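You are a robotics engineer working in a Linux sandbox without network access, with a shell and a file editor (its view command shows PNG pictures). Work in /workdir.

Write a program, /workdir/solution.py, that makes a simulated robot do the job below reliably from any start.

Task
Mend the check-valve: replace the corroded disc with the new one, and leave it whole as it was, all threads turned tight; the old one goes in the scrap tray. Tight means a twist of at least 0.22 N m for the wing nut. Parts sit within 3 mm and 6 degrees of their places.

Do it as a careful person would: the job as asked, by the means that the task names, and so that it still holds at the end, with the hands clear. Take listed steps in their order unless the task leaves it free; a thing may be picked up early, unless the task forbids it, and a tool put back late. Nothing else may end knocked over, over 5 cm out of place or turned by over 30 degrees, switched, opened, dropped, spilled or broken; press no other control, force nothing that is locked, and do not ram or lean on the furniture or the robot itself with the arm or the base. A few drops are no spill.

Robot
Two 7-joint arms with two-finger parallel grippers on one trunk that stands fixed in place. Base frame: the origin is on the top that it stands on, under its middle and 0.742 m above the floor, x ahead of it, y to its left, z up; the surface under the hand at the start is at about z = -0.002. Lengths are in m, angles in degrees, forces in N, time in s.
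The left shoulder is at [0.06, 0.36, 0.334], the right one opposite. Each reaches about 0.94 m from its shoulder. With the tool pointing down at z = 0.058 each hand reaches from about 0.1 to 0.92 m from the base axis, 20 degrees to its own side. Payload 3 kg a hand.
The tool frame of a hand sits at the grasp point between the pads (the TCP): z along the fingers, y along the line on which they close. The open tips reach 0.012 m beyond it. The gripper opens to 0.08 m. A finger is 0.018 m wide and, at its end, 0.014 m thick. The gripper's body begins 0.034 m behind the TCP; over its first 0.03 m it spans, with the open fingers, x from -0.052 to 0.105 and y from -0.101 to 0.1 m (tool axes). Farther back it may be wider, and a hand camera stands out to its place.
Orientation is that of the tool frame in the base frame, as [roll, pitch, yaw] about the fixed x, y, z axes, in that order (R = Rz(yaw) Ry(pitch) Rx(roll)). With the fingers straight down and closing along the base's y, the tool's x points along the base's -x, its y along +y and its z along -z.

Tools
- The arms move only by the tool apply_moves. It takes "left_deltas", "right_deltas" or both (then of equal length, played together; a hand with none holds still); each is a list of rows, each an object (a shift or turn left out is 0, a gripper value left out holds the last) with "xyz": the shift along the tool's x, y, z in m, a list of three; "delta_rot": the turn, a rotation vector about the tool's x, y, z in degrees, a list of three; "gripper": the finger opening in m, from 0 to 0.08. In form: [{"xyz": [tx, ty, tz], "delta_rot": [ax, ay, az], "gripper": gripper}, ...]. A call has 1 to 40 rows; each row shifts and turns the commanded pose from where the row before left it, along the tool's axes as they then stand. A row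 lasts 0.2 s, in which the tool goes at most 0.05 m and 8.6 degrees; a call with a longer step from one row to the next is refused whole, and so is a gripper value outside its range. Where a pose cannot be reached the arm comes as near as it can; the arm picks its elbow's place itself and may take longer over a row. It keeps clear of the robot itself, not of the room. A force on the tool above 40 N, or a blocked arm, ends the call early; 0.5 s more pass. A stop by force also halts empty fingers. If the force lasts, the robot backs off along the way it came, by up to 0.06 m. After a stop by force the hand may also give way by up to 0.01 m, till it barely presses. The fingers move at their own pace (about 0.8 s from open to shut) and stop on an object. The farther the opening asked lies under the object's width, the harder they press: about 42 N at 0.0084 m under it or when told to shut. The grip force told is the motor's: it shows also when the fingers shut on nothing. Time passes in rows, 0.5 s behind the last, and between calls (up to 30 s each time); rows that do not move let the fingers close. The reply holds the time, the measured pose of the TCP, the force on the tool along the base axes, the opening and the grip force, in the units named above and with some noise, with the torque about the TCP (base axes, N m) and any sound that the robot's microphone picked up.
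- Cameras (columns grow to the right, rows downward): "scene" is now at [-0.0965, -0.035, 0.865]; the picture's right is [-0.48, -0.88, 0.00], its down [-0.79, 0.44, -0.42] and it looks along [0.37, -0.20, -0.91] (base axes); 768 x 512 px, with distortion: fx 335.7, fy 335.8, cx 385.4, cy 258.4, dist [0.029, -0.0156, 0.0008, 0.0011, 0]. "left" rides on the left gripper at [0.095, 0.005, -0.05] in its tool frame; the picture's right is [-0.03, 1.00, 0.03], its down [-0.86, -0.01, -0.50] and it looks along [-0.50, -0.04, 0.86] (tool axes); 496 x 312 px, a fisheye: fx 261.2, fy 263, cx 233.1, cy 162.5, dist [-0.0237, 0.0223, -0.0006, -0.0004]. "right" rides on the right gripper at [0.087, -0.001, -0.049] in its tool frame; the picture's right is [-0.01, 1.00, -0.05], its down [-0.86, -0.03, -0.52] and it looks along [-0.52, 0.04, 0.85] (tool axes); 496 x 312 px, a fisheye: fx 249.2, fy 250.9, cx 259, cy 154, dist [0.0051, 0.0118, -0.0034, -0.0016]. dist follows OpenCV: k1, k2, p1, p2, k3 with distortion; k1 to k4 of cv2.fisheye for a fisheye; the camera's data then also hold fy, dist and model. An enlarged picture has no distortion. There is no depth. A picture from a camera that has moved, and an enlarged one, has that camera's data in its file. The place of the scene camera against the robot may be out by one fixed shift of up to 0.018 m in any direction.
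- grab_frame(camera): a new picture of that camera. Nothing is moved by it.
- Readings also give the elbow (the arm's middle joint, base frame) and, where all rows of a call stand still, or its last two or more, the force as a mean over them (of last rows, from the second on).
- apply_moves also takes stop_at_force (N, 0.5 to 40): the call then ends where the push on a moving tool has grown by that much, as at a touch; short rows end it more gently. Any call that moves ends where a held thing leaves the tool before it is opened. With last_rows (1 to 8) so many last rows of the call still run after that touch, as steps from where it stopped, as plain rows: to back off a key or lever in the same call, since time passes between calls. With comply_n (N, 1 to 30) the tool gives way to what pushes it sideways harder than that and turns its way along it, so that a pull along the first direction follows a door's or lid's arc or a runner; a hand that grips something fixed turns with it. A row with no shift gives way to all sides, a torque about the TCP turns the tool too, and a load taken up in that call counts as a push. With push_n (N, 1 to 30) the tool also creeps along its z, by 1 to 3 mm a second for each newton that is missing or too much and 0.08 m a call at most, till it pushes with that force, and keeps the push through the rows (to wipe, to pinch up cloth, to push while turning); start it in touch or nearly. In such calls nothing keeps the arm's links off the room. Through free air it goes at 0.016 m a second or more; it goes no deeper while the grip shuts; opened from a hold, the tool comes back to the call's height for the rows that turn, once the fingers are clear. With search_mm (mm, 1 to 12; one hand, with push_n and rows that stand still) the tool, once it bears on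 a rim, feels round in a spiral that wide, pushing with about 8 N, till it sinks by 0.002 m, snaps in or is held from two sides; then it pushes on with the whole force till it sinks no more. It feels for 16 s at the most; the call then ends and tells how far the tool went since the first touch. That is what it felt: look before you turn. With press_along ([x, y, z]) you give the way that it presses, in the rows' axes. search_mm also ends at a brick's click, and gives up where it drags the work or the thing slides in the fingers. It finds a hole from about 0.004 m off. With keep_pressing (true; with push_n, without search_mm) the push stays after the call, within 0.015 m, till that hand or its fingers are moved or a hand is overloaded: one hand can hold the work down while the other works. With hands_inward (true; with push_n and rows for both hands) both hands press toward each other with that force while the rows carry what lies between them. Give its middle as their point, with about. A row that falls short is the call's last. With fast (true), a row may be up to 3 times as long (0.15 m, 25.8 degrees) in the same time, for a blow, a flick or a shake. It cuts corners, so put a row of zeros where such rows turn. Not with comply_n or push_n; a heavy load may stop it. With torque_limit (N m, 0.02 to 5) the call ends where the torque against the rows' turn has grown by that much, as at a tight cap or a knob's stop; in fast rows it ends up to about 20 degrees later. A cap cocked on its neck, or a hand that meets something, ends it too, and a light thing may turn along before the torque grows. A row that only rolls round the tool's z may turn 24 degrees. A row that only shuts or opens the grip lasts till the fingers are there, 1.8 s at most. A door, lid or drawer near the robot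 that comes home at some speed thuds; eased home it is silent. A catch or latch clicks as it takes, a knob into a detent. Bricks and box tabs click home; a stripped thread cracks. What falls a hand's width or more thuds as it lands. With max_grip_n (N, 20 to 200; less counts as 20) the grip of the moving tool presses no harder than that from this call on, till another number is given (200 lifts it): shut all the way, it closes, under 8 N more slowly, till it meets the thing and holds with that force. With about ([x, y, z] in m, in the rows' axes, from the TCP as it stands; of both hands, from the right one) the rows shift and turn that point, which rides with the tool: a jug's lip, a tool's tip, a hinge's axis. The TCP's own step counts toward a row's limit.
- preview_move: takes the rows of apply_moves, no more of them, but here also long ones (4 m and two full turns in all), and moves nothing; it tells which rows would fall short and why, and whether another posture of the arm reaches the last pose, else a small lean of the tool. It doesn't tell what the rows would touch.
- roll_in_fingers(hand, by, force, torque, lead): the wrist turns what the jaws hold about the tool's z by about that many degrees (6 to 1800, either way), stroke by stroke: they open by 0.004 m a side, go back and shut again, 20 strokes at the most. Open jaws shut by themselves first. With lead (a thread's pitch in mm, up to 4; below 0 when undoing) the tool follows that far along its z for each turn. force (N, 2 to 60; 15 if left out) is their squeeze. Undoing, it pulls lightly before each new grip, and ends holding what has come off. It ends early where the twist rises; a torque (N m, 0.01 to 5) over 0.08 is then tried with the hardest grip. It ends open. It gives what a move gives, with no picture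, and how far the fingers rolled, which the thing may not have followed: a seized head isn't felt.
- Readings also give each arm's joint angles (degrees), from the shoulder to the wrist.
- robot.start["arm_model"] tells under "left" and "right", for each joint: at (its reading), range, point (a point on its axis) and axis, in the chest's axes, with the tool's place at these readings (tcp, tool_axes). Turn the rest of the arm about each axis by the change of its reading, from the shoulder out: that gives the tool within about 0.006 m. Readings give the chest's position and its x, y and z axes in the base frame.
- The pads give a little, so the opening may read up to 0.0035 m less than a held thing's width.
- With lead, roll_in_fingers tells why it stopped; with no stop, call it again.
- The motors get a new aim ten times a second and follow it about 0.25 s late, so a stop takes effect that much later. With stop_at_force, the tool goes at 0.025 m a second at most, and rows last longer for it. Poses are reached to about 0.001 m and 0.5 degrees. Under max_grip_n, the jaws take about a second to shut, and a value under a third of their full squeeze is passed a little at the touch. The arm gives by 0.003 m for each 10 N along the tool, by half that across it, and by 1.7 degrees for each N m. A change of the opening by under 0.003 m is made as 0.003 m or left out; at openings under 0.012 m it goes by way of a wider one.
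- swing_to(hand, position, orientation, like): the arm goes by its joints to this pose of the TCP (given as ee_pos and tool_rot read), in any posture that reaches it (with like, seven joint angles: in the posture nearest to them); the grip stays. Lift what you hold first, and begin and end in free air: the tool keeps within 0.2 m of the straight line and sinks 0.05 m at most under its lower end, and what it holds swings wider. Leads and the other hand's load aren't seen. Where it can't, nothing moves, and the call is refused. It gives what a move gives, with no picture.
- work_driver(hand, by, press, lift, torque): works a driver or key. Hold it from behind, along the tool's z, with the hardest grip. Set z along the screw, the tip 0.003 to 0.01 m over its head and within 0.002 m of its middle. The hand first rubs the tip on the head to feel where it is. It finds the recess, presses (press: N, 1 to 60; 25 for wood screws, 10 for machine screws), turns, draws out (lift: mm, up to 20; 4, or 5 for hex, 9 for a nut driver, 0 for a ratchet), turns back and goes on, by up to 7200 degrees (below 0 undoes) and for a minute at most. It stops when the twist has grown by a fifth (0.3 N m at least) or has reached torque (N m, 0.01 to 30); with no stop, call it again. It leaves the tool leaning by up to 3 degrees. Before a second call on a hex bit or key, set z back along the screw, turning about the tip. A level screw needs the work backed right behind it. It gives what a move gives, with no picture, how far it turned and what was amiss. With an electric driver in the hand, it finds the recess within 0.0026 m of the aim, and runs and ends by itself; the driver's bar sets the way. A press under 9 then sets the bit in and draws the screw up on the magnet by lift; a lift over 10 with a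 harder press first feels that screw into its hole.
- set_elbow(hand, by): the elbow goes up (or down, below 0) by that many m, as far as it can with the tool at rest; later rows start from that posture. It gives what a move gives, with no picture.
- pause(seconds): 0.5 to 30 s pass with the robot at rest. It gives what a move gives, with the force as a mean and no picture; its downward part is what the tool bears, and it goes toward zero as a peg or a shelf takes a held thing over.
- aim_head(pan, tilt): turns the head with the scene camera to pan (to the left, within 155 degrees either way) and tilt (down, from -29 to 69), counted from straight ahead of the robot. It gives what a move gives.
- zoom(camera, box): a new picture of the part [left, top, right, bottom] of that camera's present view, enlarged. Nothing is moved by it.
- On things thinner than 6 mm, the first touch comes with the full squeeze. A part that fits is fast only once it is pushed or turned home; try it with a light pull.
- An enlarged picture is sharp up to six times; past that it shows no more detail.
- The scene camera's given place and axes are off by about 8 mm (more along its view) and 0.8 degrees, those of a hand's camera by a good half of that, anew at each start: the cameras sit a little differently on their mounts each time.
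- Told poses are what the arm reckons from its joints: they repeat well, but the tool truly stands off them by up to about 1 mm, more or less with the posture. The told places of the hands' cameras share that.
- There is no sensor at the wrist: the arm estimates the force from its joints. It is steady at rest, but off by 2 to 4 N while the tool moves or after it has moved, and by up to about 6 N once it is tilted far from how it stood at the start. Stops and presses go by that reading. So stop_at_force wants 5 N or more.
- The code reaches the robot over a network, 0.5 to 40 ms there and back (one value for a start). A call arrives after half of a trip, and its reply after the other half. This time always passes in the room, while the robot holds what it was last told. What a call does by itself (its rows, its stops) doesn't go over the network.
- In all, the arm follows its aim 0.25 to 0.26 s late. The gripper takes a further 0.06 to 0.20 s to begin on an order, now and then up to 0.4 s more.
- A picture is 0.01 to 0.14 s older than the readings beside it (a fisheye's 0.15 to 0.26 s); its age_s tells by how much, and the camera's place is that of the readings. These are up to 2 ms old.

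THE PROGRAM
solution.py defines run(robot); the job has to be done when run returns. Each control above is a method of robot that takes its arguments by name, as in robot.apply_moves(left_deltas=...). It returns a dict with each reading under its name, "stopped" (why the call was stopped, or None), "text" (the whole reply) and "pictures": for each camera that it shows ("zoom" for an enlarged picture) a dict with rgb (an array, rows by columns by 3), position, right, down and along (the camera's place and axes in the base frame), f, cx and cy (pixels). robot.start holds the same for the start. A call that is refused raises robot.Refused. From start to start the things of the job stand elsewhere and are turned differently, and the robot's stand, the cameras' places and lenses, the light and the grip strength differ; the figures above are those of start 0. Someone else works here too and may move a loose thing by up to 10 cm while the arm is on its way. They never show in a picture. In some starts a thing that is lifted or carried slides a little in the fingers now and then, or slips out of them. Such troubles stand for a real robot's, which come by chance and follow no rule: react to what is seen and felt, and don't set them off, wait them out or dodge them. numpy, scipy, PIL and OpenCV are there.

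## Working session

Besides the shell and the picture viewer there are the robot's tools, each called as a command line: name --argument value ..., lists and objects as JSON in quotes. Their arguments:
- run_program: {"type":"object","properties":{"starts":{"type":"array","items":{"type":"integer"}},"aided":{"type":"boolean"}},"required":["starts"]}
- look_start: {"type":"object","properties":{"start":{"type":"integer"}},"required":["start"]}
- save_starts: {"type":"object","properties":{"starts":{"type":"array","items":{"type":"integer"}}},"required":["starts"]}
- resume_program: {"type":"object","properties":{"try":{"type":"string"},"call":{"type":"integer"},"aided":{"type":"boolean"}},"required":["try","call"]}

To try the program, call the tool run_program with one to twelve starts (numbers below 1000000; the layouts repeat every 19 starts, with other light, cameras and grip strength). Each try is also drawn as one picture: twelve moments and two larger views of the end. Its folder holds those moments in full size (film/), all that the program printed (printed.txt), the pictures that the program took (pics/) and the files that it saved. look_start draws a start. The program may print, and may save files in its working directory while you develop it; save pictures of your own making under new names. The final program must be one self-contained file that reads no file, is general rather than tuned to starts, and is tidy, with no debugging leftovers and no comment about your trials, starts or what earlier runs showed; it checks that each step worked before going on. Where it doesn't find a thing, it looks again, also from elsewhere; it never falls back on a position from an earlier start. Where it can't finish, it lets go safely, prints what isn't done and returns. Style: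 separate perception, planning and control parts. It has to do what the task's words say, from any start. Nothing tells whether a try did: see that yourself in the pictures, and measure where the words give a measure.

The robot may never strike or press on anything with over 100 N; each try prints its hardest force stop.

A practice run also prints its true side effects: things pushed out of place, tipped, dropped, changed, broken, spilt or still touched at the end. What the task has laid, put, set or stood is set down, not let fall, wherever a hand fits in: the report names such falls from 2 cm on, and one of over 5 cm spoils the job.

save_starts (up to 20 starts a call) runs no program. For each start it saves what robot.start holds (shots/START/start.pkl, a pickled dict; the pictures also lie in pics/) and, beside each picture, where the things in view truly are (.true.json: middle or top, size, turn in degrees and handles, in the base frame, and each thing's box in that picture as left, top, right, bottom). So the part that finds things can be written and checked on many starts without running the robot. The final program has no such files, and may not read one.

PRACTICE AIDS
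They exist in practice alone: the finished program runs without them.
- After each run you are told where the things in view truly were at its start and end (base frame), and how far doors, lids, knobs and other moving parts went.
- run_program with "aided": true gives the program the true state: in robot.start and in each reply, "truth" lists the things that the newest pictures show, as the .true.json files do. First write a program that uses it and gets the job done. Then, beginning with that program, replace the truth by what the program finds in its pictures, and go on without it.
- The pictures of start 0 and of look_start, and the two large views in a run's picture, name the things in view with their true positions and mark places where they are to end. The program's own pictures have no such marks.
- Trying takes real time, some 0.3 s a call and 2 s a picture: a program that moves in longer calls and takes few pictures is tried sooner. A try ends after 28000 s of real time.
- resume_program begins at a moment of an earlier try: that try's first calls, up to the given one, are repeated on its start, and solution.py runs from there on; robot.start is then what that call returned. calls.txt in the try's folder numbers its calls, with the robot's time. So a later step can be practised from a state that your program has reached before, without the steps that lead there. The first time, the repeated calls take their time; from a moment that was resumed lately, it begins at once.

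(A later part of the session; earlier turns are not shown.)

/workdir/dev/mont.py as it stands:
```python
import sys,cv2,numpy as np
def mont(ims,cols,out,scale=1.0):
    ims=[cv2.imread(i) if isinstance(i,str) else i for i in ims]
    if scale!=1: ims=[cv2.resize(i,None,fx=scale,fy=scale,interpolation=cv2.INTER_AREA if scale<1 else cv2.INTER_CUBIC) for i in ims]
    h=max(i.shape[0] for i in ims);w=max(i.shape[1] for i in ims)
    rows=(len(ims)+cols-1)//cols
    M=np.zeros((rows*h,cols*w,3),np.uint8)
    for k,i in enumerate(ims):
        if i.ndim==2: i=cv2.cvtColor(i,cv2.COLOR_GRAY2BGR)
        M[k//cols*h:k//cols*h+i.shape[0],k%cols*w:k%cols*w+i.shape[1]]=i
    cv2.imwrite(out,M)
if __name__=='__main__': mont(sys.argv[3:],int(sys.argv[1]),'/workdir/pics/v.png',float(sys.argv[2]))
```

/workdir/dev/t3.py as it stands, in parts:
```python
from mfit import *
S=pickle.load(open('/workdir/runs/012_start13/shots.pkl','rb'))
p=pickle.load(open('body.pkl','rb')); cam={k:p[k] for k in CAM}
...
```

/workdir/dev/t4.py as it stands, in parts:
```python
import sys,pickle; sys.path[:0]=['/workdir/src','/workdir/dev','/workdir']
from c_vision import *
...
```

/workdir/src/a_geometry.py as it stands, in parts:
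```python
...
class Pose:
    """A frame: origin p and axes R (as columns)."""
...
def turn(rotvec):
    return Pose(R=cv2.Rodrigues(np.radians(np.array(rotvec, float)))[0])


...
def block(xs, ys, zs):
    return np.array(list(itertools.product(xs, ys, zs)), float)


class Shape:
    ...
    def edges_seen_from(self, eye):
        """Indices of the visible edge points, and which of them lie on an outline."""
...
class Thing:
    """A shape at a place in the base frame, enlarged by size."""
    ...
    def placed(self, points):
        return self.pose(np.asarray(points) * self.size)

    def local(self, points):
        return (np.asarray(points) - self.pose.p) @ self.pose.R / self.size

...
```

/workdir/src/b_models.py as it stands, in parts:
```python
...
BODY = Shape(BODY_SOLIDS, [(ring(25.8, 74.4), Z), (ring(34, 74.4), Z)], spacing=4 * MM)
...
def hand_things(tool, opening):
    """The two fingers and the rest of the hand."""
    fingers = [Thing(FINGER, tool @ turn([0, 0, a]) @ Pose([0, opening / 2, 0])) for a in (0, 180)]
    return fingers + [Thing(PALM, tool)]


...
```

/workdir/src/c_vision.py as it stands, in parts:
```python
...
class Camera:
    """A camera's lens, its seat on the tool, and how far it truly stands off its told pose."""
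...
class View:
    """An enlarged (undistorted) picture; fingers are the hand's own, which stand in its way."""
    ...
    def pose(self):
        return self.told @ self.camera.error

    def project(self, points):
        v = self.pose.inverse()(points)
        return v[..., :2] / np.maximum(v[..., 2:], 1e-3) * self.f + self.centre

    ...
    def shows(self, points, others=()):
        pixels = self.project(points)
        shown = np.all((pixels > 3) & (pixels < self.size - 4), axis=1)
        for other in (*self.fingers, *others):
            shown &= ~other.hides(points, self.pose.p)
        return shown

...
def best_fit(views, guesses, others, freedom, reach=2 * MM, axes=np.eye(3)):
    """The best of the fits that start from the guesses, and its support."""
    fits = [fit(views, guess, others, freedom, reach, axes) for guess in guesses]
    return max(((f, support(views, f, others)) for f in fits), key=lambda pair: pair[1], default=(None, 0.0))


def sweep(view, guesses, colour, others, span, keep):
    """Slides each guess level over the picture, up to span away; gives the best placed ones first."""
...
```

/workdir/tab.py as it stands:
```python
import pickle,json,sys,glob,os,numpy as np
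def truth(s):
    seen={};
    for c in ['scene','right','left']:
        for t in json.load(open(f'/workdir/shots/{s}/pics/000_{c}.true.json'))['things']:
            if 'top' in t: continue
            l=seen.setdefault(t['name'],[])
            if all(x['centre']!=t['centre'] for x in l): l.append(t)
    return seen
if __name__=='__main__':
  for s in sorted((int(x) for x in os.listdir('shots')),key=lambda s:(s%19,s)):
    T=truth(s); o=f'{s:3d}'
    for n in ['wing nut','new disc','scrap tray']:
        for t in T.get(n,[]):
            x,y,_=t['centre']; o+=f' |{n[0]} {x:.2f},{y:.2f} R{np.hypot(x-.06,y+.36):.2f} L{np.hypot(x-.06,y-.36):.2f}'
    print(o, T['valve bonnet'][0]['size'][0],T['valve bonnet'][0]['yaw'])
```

View /workdir/pics/v.png

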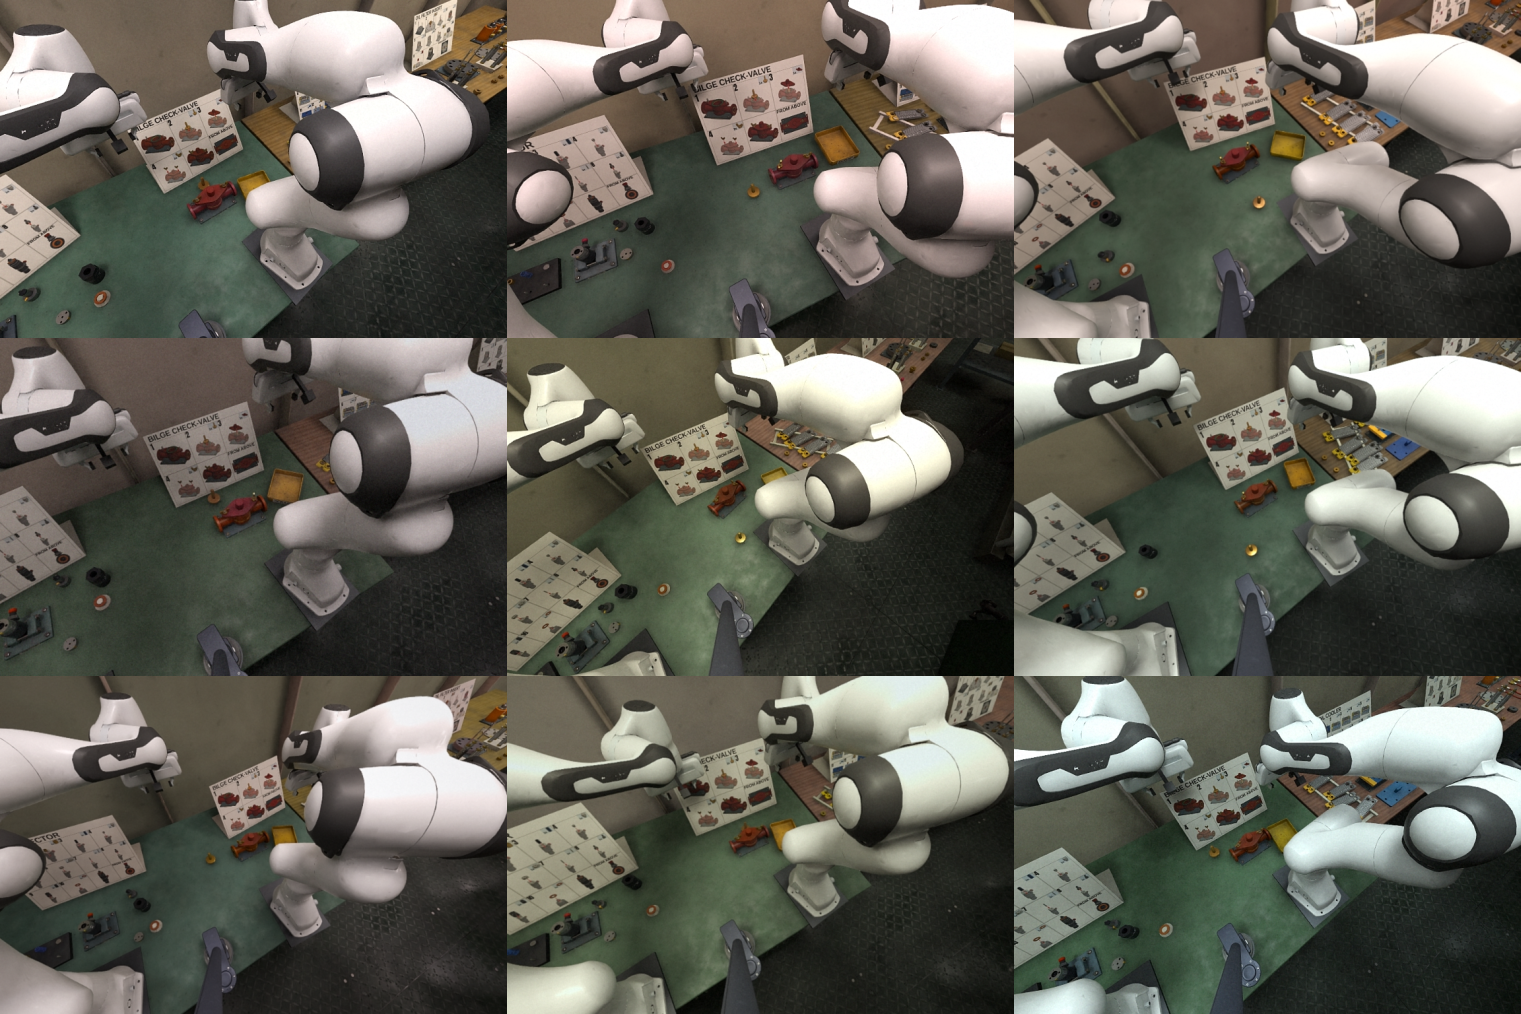

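```bash
cd /workdir && cat > dev/t5.py <<'EOF'
import sys,pickle; sys.path[:0]=['/workdir/src','/workdir/dev','/workdir']
from c_vision import *
from mont import mont
S=pickle.load(open('/workdir/runs/012_start13/shots.pkl','rb'))
ims=[]
for i,s in enumerate(S):
    im=np.ascontiguousarray(s['pic']['rgb'][:,:,::-1]); im=cv2.resize(im,(250,int(250*im.shape[0]/im.shape[1])),interpolation=cv2.INTER_AREA); cv2.putText(im,f"{i} {s['tag']}",(3,14),0,.45,(0,255,255)); ims.append(im)
mont(ims,6,'/workdir/pics/v.png')
print(S[29]['truth'])
print({k:v for k,v in S[5]['pic'].items() if k!='rgb'})
d=pickle.load(open('/workdir/shots/13/start.pkl','rb'))
print(d['arm_model'])
print(d['text'])
EOF
python3 dev/t5.py
```

```text
[{'name': 'new disc', 'centre': [0.244, -0.171, 0.035], 'size': [0.047, 0.047, 0.072], 'yaw': -103.0, 'tilt': 0, 'foot_top_z': [-0.001, 0.071]}, {'name': 'valve bonnet', 'centre': [0.251, 0.0, 0.021], 'size': [0.138, 0.07, 0.044], 'yaw': -90.0, 'tilt': 0, 'foot_top_z': [-0.001, 0.043]}, {'name': 'wing nut', 'centre': [0.331, -0.06, 0.011], 'size': [0.035, 0.017, 0.022], 'yaw': 39.0, 'tilt': 0, 'foot_top_z': [-0.001, 0.022]}, {'name': 'wing nut', 'centre': [0.4, -0.061, 0.011], 'size': [0.035, 0.017, 0.022], 'yaw': 40.0, 'tilt': 0, 'foot_top_z': [-0.001, 0.022]}, {'name': 'corroded disc', 'centre': [0.386, -0.25, 0.063], 'size': [0.047, 0.047, 0.072], 'yaw': -90.0, 'tilt': 0, 'foot_top_z': [0.027, 0.098]}, {'name': 'scrap tray', 'top': [0.365, -0.427, 0.003], 'size': [0.106, 0.154], 'yaw': -96.0}, {'name': 'scrap tray', 'centre': [0.365, -0.427, 0.014], 'size': [0.111, 0.16, 0.03], 'yaw': -96.0, 'tilt': 0, 'foot_top_z': [-0.001, 0.029]}, {'name': 'channel plate', 'centre': [0.268, -0.808, 0.015], 'size': [0.19, 0.058, 0.004], 'yaw': -90.0, 'tilt': 0, 'foot_top_z':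 [0.013, 0.017]}, {'name': 'channel plate', 'centre': [0.174, -0.815, 0.015], 'size': [0.19, 0.058, 0.004], 'yaw': -83.0, 'tilt': 0, 'foot_top_z': [0.013, 0.017]}, {'name': 'valve leaflet', 'centre': [0.633, -0.291, 0.129], 'size': [0.41, 0.188, 0.259], 'yaw': -91.0, 'tilt': 0, 'foot_top_z': [-0.001, 0.258]}, {'name': 'clamping nut', 'centre': [0.219, -0.658, 0.007], 'size': [0.026, 0.026, 0.016], 'yaw': -81.0, 'tilt': 0, 'foot_top_z': [-0.001, 0.015]}, {'name': 'clamping nut', 'centre': [0.282, -0.665, 0.007], 'size': [0.026, 0.026, 0.016], 'yaw': -67.0, 'tilt': 0, 'foot_top_z': [-0.001, 0.015]}, {'name': 'plate rest', 'centre': [0.306, -0.834, 0.006], 'size': [0.121, 0.334, 0.013], 'yaw': -108.0, 'tilt': 0, 'foot_top_z': [-0.001, 0.013]}, {'name': 'channel plate', 'centre': [0.356, -0.808, 0.015], 'size': [0.19, 0.058, 0.004], 'yaw': -90.0, 'tilt': 0, 'foot_top_z': [0.013, 0.017]}]
{'position': array([ 0.3045, -0.3135,  0.2352]), 'right': array([-0.6862,  0.7258,  0.0478]), 'down': array([0.5972, 0.5247, 0.6066]), 'along': array([ 0.4152,  0.4447, -0.7936]), 'f': 328.5, 'cx': 297.6, 'cy': 288.4, 'age_s': 0.239}
{'left': {'at': [36.82, 4.71, 7.13, 105.31, -0.61, 69.99, 44.12], 'range': [[-164.0, 164.0], [-99.0, 99.0], [-164.0, 164.0], [6.0, 174.0], [-164.0, 164.0], [-33.0, 179.0], [-209.0, 119.0]], 'point': [[0.06, 0.36, 0.0], [0.06, 0.36, 0.0], [0.0808, 0.3445, 0.315], [0.1399, 0.2874, 0.3082], [0.4198, 0.017, 0.2546], [0.4198, 0.017, 0.2546], [0.483, -0.0443, 0.1476]], 'axis': [[0.0, 0.0, -1.0], [0.5993, 0.8006, 0.0], [-0.0657, 0.0492, -0.9966], [0.6937, 0.7202, -0.0102], [-0.6744, 0.6545, 0.3417], [0.6964, 0.7177, -0.0003], [-0.0002, 0.0006, 1.0]], 'slides': [False, False, False, False, False, False, False], 'tcp': [0.483, -0.0444, 0.0476], 'tool_axes': [[-1.0, 0.0003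, -0.0002], [0.0003, 1.0, -0.0006], [0.0002, -0.0006, -1.0]]}, 'right': {'at': [-23.65, -35.15, 3.25, 160.52, 2.32, 54.7, -22.32], 'range': [[-164.0, 164.0], [-99.0, 99.0], [-164.0, 164.0], [6.0, 174.0], [-164.0, 164.0], [-33.0, 179.0], [-209.0, 119.0]], 'point': [[0.06, -0.36, 0.0], [0.06, -0.36, 0.0], [-0.1066, -0.287, 0.2584], [-0.0431, -0.3098, 0.3058], [0.2919, -0.4437, 0.1506], [0.2919, -0.4437, 0.1506], [0.3732, -0.4771, 0.0435]], 'axis': [[0.0, 0.0, 1.0], [0.4012, 0.916, 0.0], [-0.5273, 0.231, 0.8177], [0.3581, 0.9331, -0.0326], [0.7541, -0.3097, -0.5792], [0.3801, 0.9249, 0.0004], [-0.0015, 0.001, -1.0]], 'slides': [False, False, False, False, False, False, False], 'tcp': [0.373, -0.477, -0.0565], 'tool_axes': [[-1.0, 0.0003, 0.0015], [0.0003, 1.0, 0.001], [-0.0015, 0.001, -1.0]]}}
clock: 0.0
left_ee_pos: [0.4831, -0.0444, 0.3816]
left_tool_rot: [180.0, 0.0, 180.0]
left_ft_force: [0.0, -0.1, 0.2]
left_torque: [0.01, 0.01, 0.0]
left_gripper_width: 0.0801
left_grip_force: 0.1
left_joint angles: [36.8, 4.7, 7.1, 105.3, -0.6, 70.0, 44.1]
left_elbow: [0.1399, 0.2869, 0.6421]
right_ee_pos: [0.3729, -0.4769, 0.2773]
right_tool_rot: [179.9, -0.1, 180.0]
right_ft_force: [0.1, -0.1, -0.1]
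right_torque: [0.0, 0.0, 0.0]
right_gripper_width: 0.0801
right_grip_force: 0.1
right_joint angles: [-23.7, -35.1, 3.3, 160.5, 2.3, 54.7, -22.3]
right_elbow: [-0.0429, -0.31, 0.6401]
chest position: [0.0001, 0.0001, 0.334]
chest axes: [[1.0, 0.0, 0.0], [0.0, 1.0, 0.0], [0.0, 0.0, 1.0]]
head pan, tilt: [-32.0, 60.9]
```

View /workdir/pics/v.png

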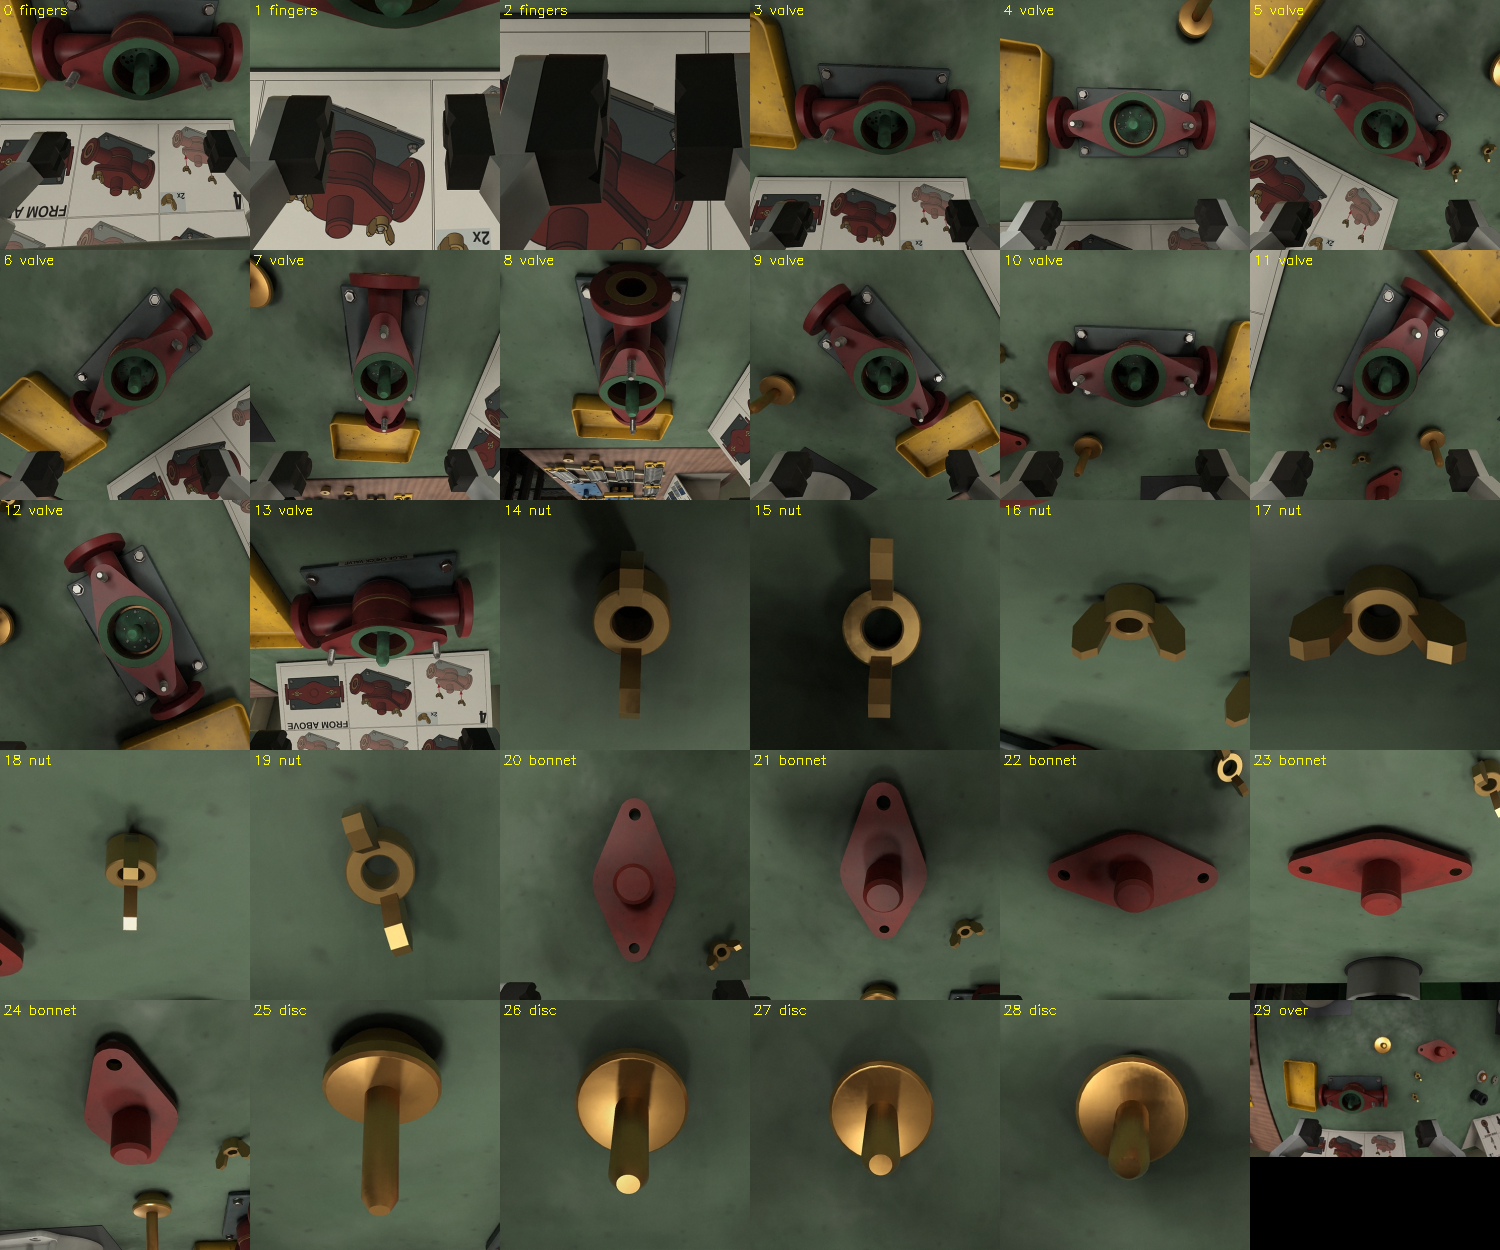

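```bash
cd /workdir && cat > dev/show.py <<'EOF'
import cv2,numpy as np
from mont import mont
def bright(im): return (255*(im/255.)**0.65).astype(np.uint8)
def overlay(v,things,others=(),text=''):
    im=np.ascontiguousarray(bright(v.rgb[:,:,::-1]))
    for k,t in enumerate(things):
        if t is None or t.pose is None: continue
        i,o=t.shape.edges_seen_from(t.local(v.pose.p)); P=t.placed(t.shape.points[i]); sh=v.shows(P,[x for x in others if x is not t])
        for (x,y) in v.project(P[sh]):
            cv2.circle(im,(int(round(x)),int(round(y))),1,[(0,255,255),(255,255,0),(255,0,255),(0,255,0),(255,128,0),(0,128,255)][k%6],-1)
    cv2.putText(im,text,(3,16),0,.5,(0,0,0),3);cv2.putText(im,text,(3,16),0,.5,(255,255,255),1)
    return im
EOF
cat > dev/t6.py <<'EOF'
import sys,pickle,time; sys.path[:0]=['/workdir/src','/workdir/dev','/workdir']
from c_vision import *
from show import *
S=pickle.load(open('/workdir/runs/012_start13/shots.pkl','rb'))
cam=Camera(S[29]['pic'],Pose(S[29]['p'],S[29]['R']))
V=[View(s['pic'],cam,hand_things(Pose(s['p'],s['R']),s['w'])[:2]) for s in S[:29]]
rng=np.random.default_rng(0)
np.set_printoptions(precision=2,suppress=True)
ims=[]
for i in range(3,14):
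    t0=time.time()
    p=np.array([0.38564,-0.25026,-0.0007])+rng.uniform(-1,1,3)*[.02,.02,.008]
    g=[Thing(BODY,Pose(p)@turn([0,0,a]),1.03) for a in range(-180,0,6)]
    c=sweep(V[i],g,'red',[],0.04,3); t1=time.time()
    f,s=best_fit([V[i]],c,[],[.005,.005,.005,1,1,4],4*MM)
    print(i,(c[0].pose.p-[0.38564,-0.25026,-0.0007])*1e3,round(c[0].pose.yaw),(f.pose.p-[0.38564,-0.25026,-0.0007])*1e3,round(f.pose.yaw,1),round(f.pose.tilt,1),round(s,2),round(t1-t0,2),round(time.time()-t1,2))
    ims.append(overlay(V[i],[f]))
mont(ims,4,'/workdir/pics/v.png',.8)
EOF
python3 dev/t6.py
```

```text
3 [ 2.43  0.41 -7.34] -90 [-2.37 -0.23  0.32] -89.5 0.4 0.72 0.07 0.07
4 [0.19 0.82 6.6 ] -90 [-1.23  0.1   1.14] -89.4 0.1 0.82 0.06 0.06
5 [-2.81 -3.11  0.7 ] -90 [-1.45 -1.65 -0.1 ] -89.5 0.5 0.71 0.06 0.07
6 [ 0.57  2.18 -7.96] -90 [-1.71  1.56  0.54] -89.4 0.3 0.77 0.07 0.07
7 [-0.31  7.74  3.67] -90 [-0.24  2.54  0.17] -89.5 0.4 0.76 0.07 0.07
8 [1.45 3.17 0.66] -90 [-0.75  1.42 -2.43] -89.7 0.6 0.69 0.06 0.07
9 [ 0.79 -4.4  -7.55] -90 [1.51 1.51 0.41] -89.5 0.3 0.76 0.07 0.07
10 [ 2.62 -2.47  2.36] -90 [1.88 0.06 0.89] -89.4 0.2 0.77 0.07 0.07
11 [-0.03 -1.54  7.96] -90 [ 1.14 -1.81  0.85] -89.4 0.3 0.78 0.06 0.06
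12 [ 0.52 -1.84  2.41] -90 [-0.14  0.04 -0.86] -89.4 0.2 0.82 0.06 0.06
13 [ 4.45  3.39 -5.84] -90 [-1.83 -0.33 -1.88] -89.5 0.4 0.64 0.06 0.06
```

View /workdir/pics/v.png

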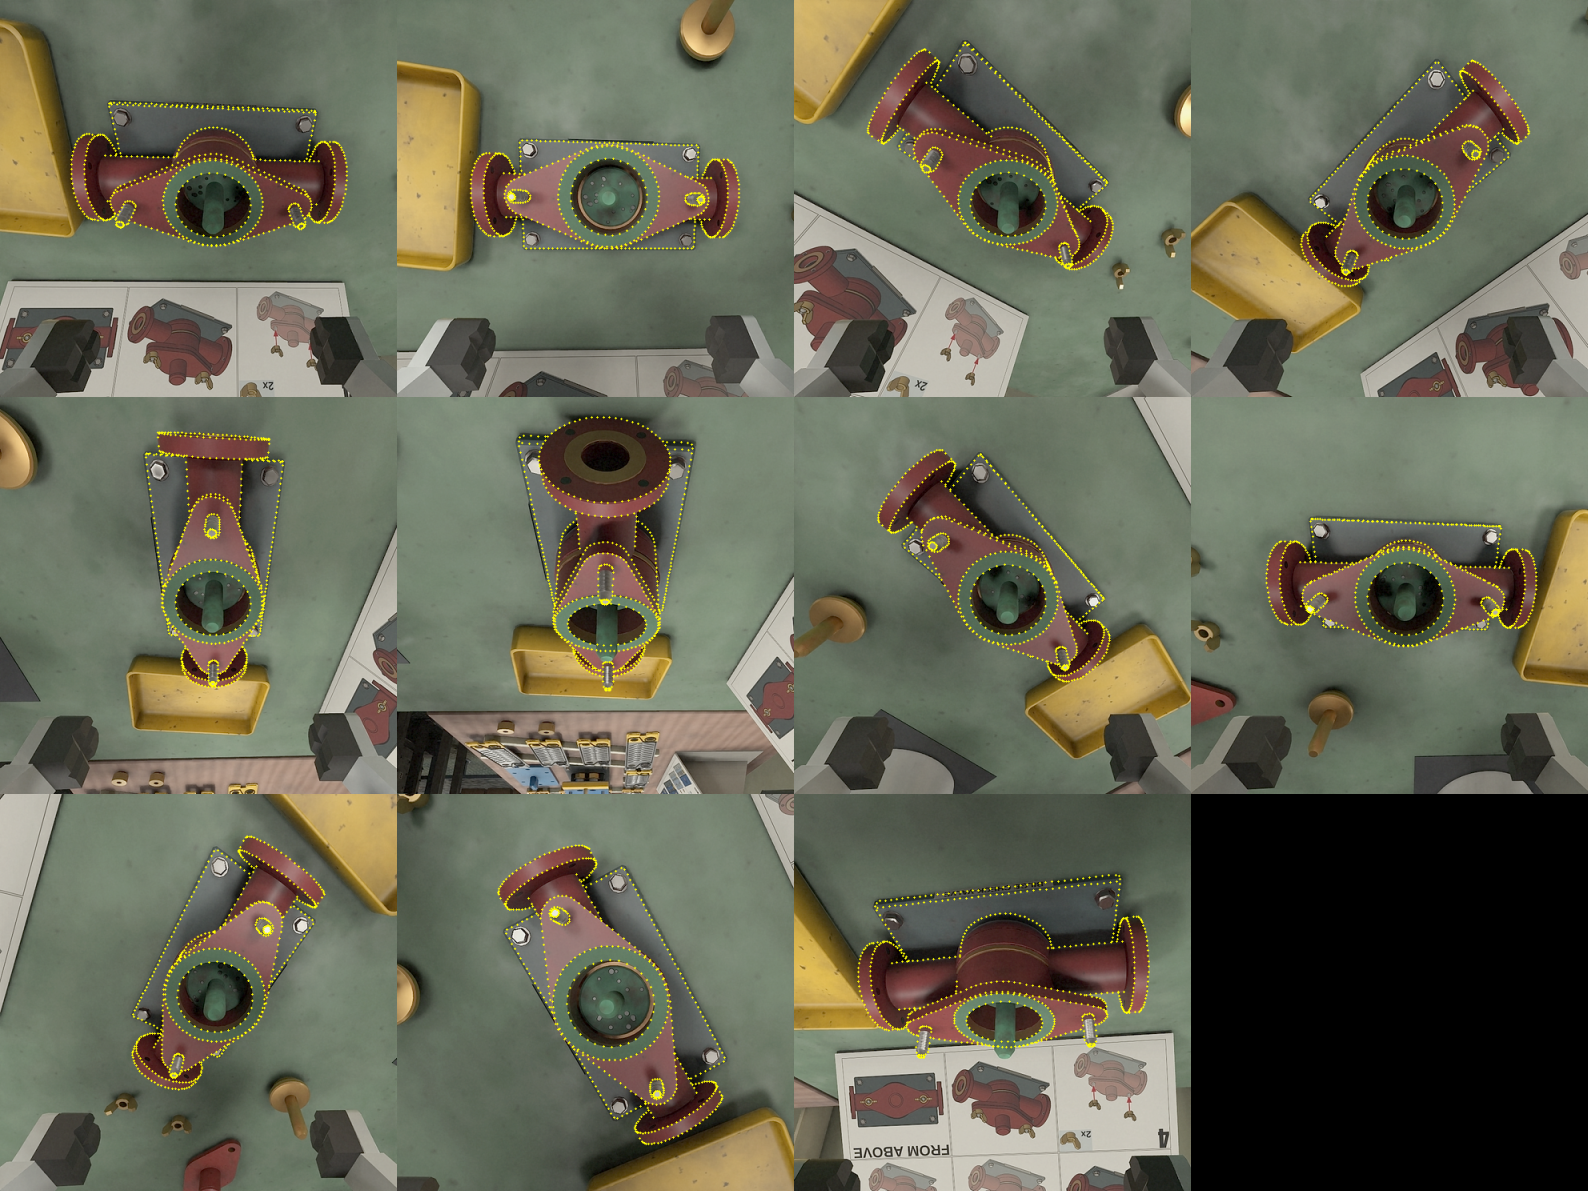

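```bash
cd /workdir && cat > dev/t7.py <<'EOF'
import sys,pickle,json; sys.path[:0]=['/workdir/src','/workdir/dev','/workdir']
from c_vision import *
from tab import truth
from base import project
import collections
R=collections.defaultdict(list)
for s in range(39):
    d=pickle.load(open(f'/workdir/shots/{s}/start.pkl','rb'))
    for c in ['scene','right','left']:
        p=d['pictures'][c]; T={t['name']:t for t in json.load(open(f'/workdir/shots/{s}/pics/000_{c}.true.json'))['things'] if 'centre' in t}
        L=np.log(cv2.GaussianBlur(p['rgb'].astype(np.float32),(0,0),1)+4); F=np.stack([L[...,0]-L[...,1],L[...,1]-L[...,2],L[...,1]],-1)
        uv=project(p,block(np.arange(.1,.5,.01),np.arange(-.45,.45,.01),[0])).round().astype(int); H,W=F.shape[:2]
        ok=(uv[:,0]>=0)&(uv[:,0]<W)&(uv[:,1]>=0)&(uv[:,1]<H); X_=F[uv[ok,1],uv[ok,0]]
        if ok.sum()<300: continue
        g=X_[:,1]-X_[:,0]; X_=X_[X_[:,0]<np.percentile(X_[:,0],40)]; tb=np.median(X_,0)
        R[c,'table'].append(tb)
        for n,f in(('valve bonnet',.25),('new disc',.4),('scrap tray',.3),('valve leaflet',.5)):
            if n not in T: continue
            b=T[n]['box']; cx,cy=(b[0]+b[2])/2,(b[1]+b[3])/2; w,h=(b[2]-b[0])*f/2+1,(b[3]-b[1])*f/2+1
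            A=F[max(0,int(cy-h)):int(cy+h),max(0,int(cx-w)):int(cx+w)].reshape(-1,3)
            if n=='valve leaflet': A=A[A[:,2]>=np.percentile(A[:,2],70)]
            R[c,n].append(np.median(A,0)-tb)
np.set_printoptions(precision=2,suppress=True)
for k,v in sorted(R.items()):
    v=np.array(v); print(k,len(v),*[np.percentile(v[:,i],[0,10,50,90,100]) for i in range(3)])
EOF
python3 dev/t7.py
```

```text
numpy/_core/fromnumeric.py:3860: RuntimeWarning: Mean of empty slice.
  return _methods._mean(a, axis=axis, dtype=dtype,
numpy/_core/_methods.py:136: RuntimeWarning: invalid value encountered in divide
  ret = um.true_divide(
Traceback (most recent call last):
  File "/workdir/dev/t7.py", line 19, in <module>
    b=T[n]['box']; cx,cy=(b[0]+b[2])/2,(b[1]+b[3])/2; w,h=(b[2]-b[0])*f/2+1,(b[3]-b[1])*f/2+1
      ~~~~^^^^^^^
KeyError: 'box'
```

```bash
cd /workdir && sed -i "s/if 'centre' in t}/if 'centre' in t and 'box' in t}/; s/np.percentile(v\[:,i\]/np.nanpercentile(v[:,i]/" dev/t7.py && python3 -W ignore dev/t7.py
```

```text
('left', 'new disc') 24 [0.04 0.06 0.25 0.44 0.52] [-0.17 -0.14 -0.04  0.47  0.7 ] [-0.29 -0.21  0.04  0.53  0.78]
('left', 'scrap tray') 28 [0.16 0.19 0.25 0.47 1.06] [-0.16 -0.13 -0.04  0.73  0.87] [-1.03  0.08  0.31  0.42  0.66]
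('left', 'table') 28 [-0.3  -0.27 -0.15 -0.08 -0.04] [0.07 0.14 0.23 0.33 0.37] [4.19 4.21 4.36 4.61 4.63]
('left', 'valve bonnet') 28 [0.16 0.19 0.24 0.91 1.22] [-0.23 -0.17 -0.11  0.07  0.23] [-1.01 -0.55  0.22  0.6   0.7 ]
('left', 'valve leaflet') 28 [0.16 0.19 0.22 0.28 0.3 ] [-0.19 -0.17 -0.12 -0.08 -0.03] [0.52 0.61 0.74 0.87 0.95]
('right', 'new disc') 39 [0.14 0.18 0.43 0.59 0.68] [-0.15 -0.04  0.41  0.68  0.83] [-0.42 -0.27 -0.07  0.19  0.28]
('right', 'scrap tray') 39 [0.02 0.18 0.4  0.53 0.58] [-0.19 -0.11  0.51  0.88  1.24] [-0.02  0.08  0.43  0.63  0.71]
('right', 'table') 39 [-0.32 -0.26 -0.19 -0.1  -0.04] [0.06 0.16 0.22 0.3  0.33] [4.16 4.19 4.41 4.58 4.63]
('right', 'valve bonnet') 39 [0.19 0.81 1.03 1.13 1.36] [-0.39 -0.23 -0.01  0.3   0.62] [-1.31 -0.89 -0.7  -0.36  0.5 ]
('right', 'valve leaflet') 39 [0.14 0.18 0.24 0.29 0.32] [-0.2  -0.19 -0.13 -0.07 -0.01] [0.53 0.61 0.75 0.89 1.02]
('scene', 'new disc') 39 [0.32 0.4  0.48 0.61 0.67] [0.27 0.34 0.5  0.71 1.06] [-0.47 -0.34 -0.07  0.13  0.24]
('scene', 'scrap tray') 39 [0.17 0.31 0.46 0.52 0.55] [-0.21  0.33  0.72  1.13  2.36] [0.07 0.27 0.41 0.71 1.09]
('scene', 'table') 39 [-0.33 -0.26 -0.17 -0.09 -0.02] [0.07 0.14 0.22 0.29 0.37] [4.18 4.22 4.35 4.59 4.77]
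('scene', 'valve bonnet') 39 [0.86 0.94 1.1  1.28 1.3 ] [-0.48 -0.25  0.03  0.45  0.59] [-1.28 -1.   -0.78 -0.59 -0.36]
('scene', 'valve leaflet') 39 [0.15 0.19 0.24 0.29 0.33] [-0.24 -0.19 -0.12 -0.08 -0.04] [0.54 0.58 0.73 0.87 1.01]
```

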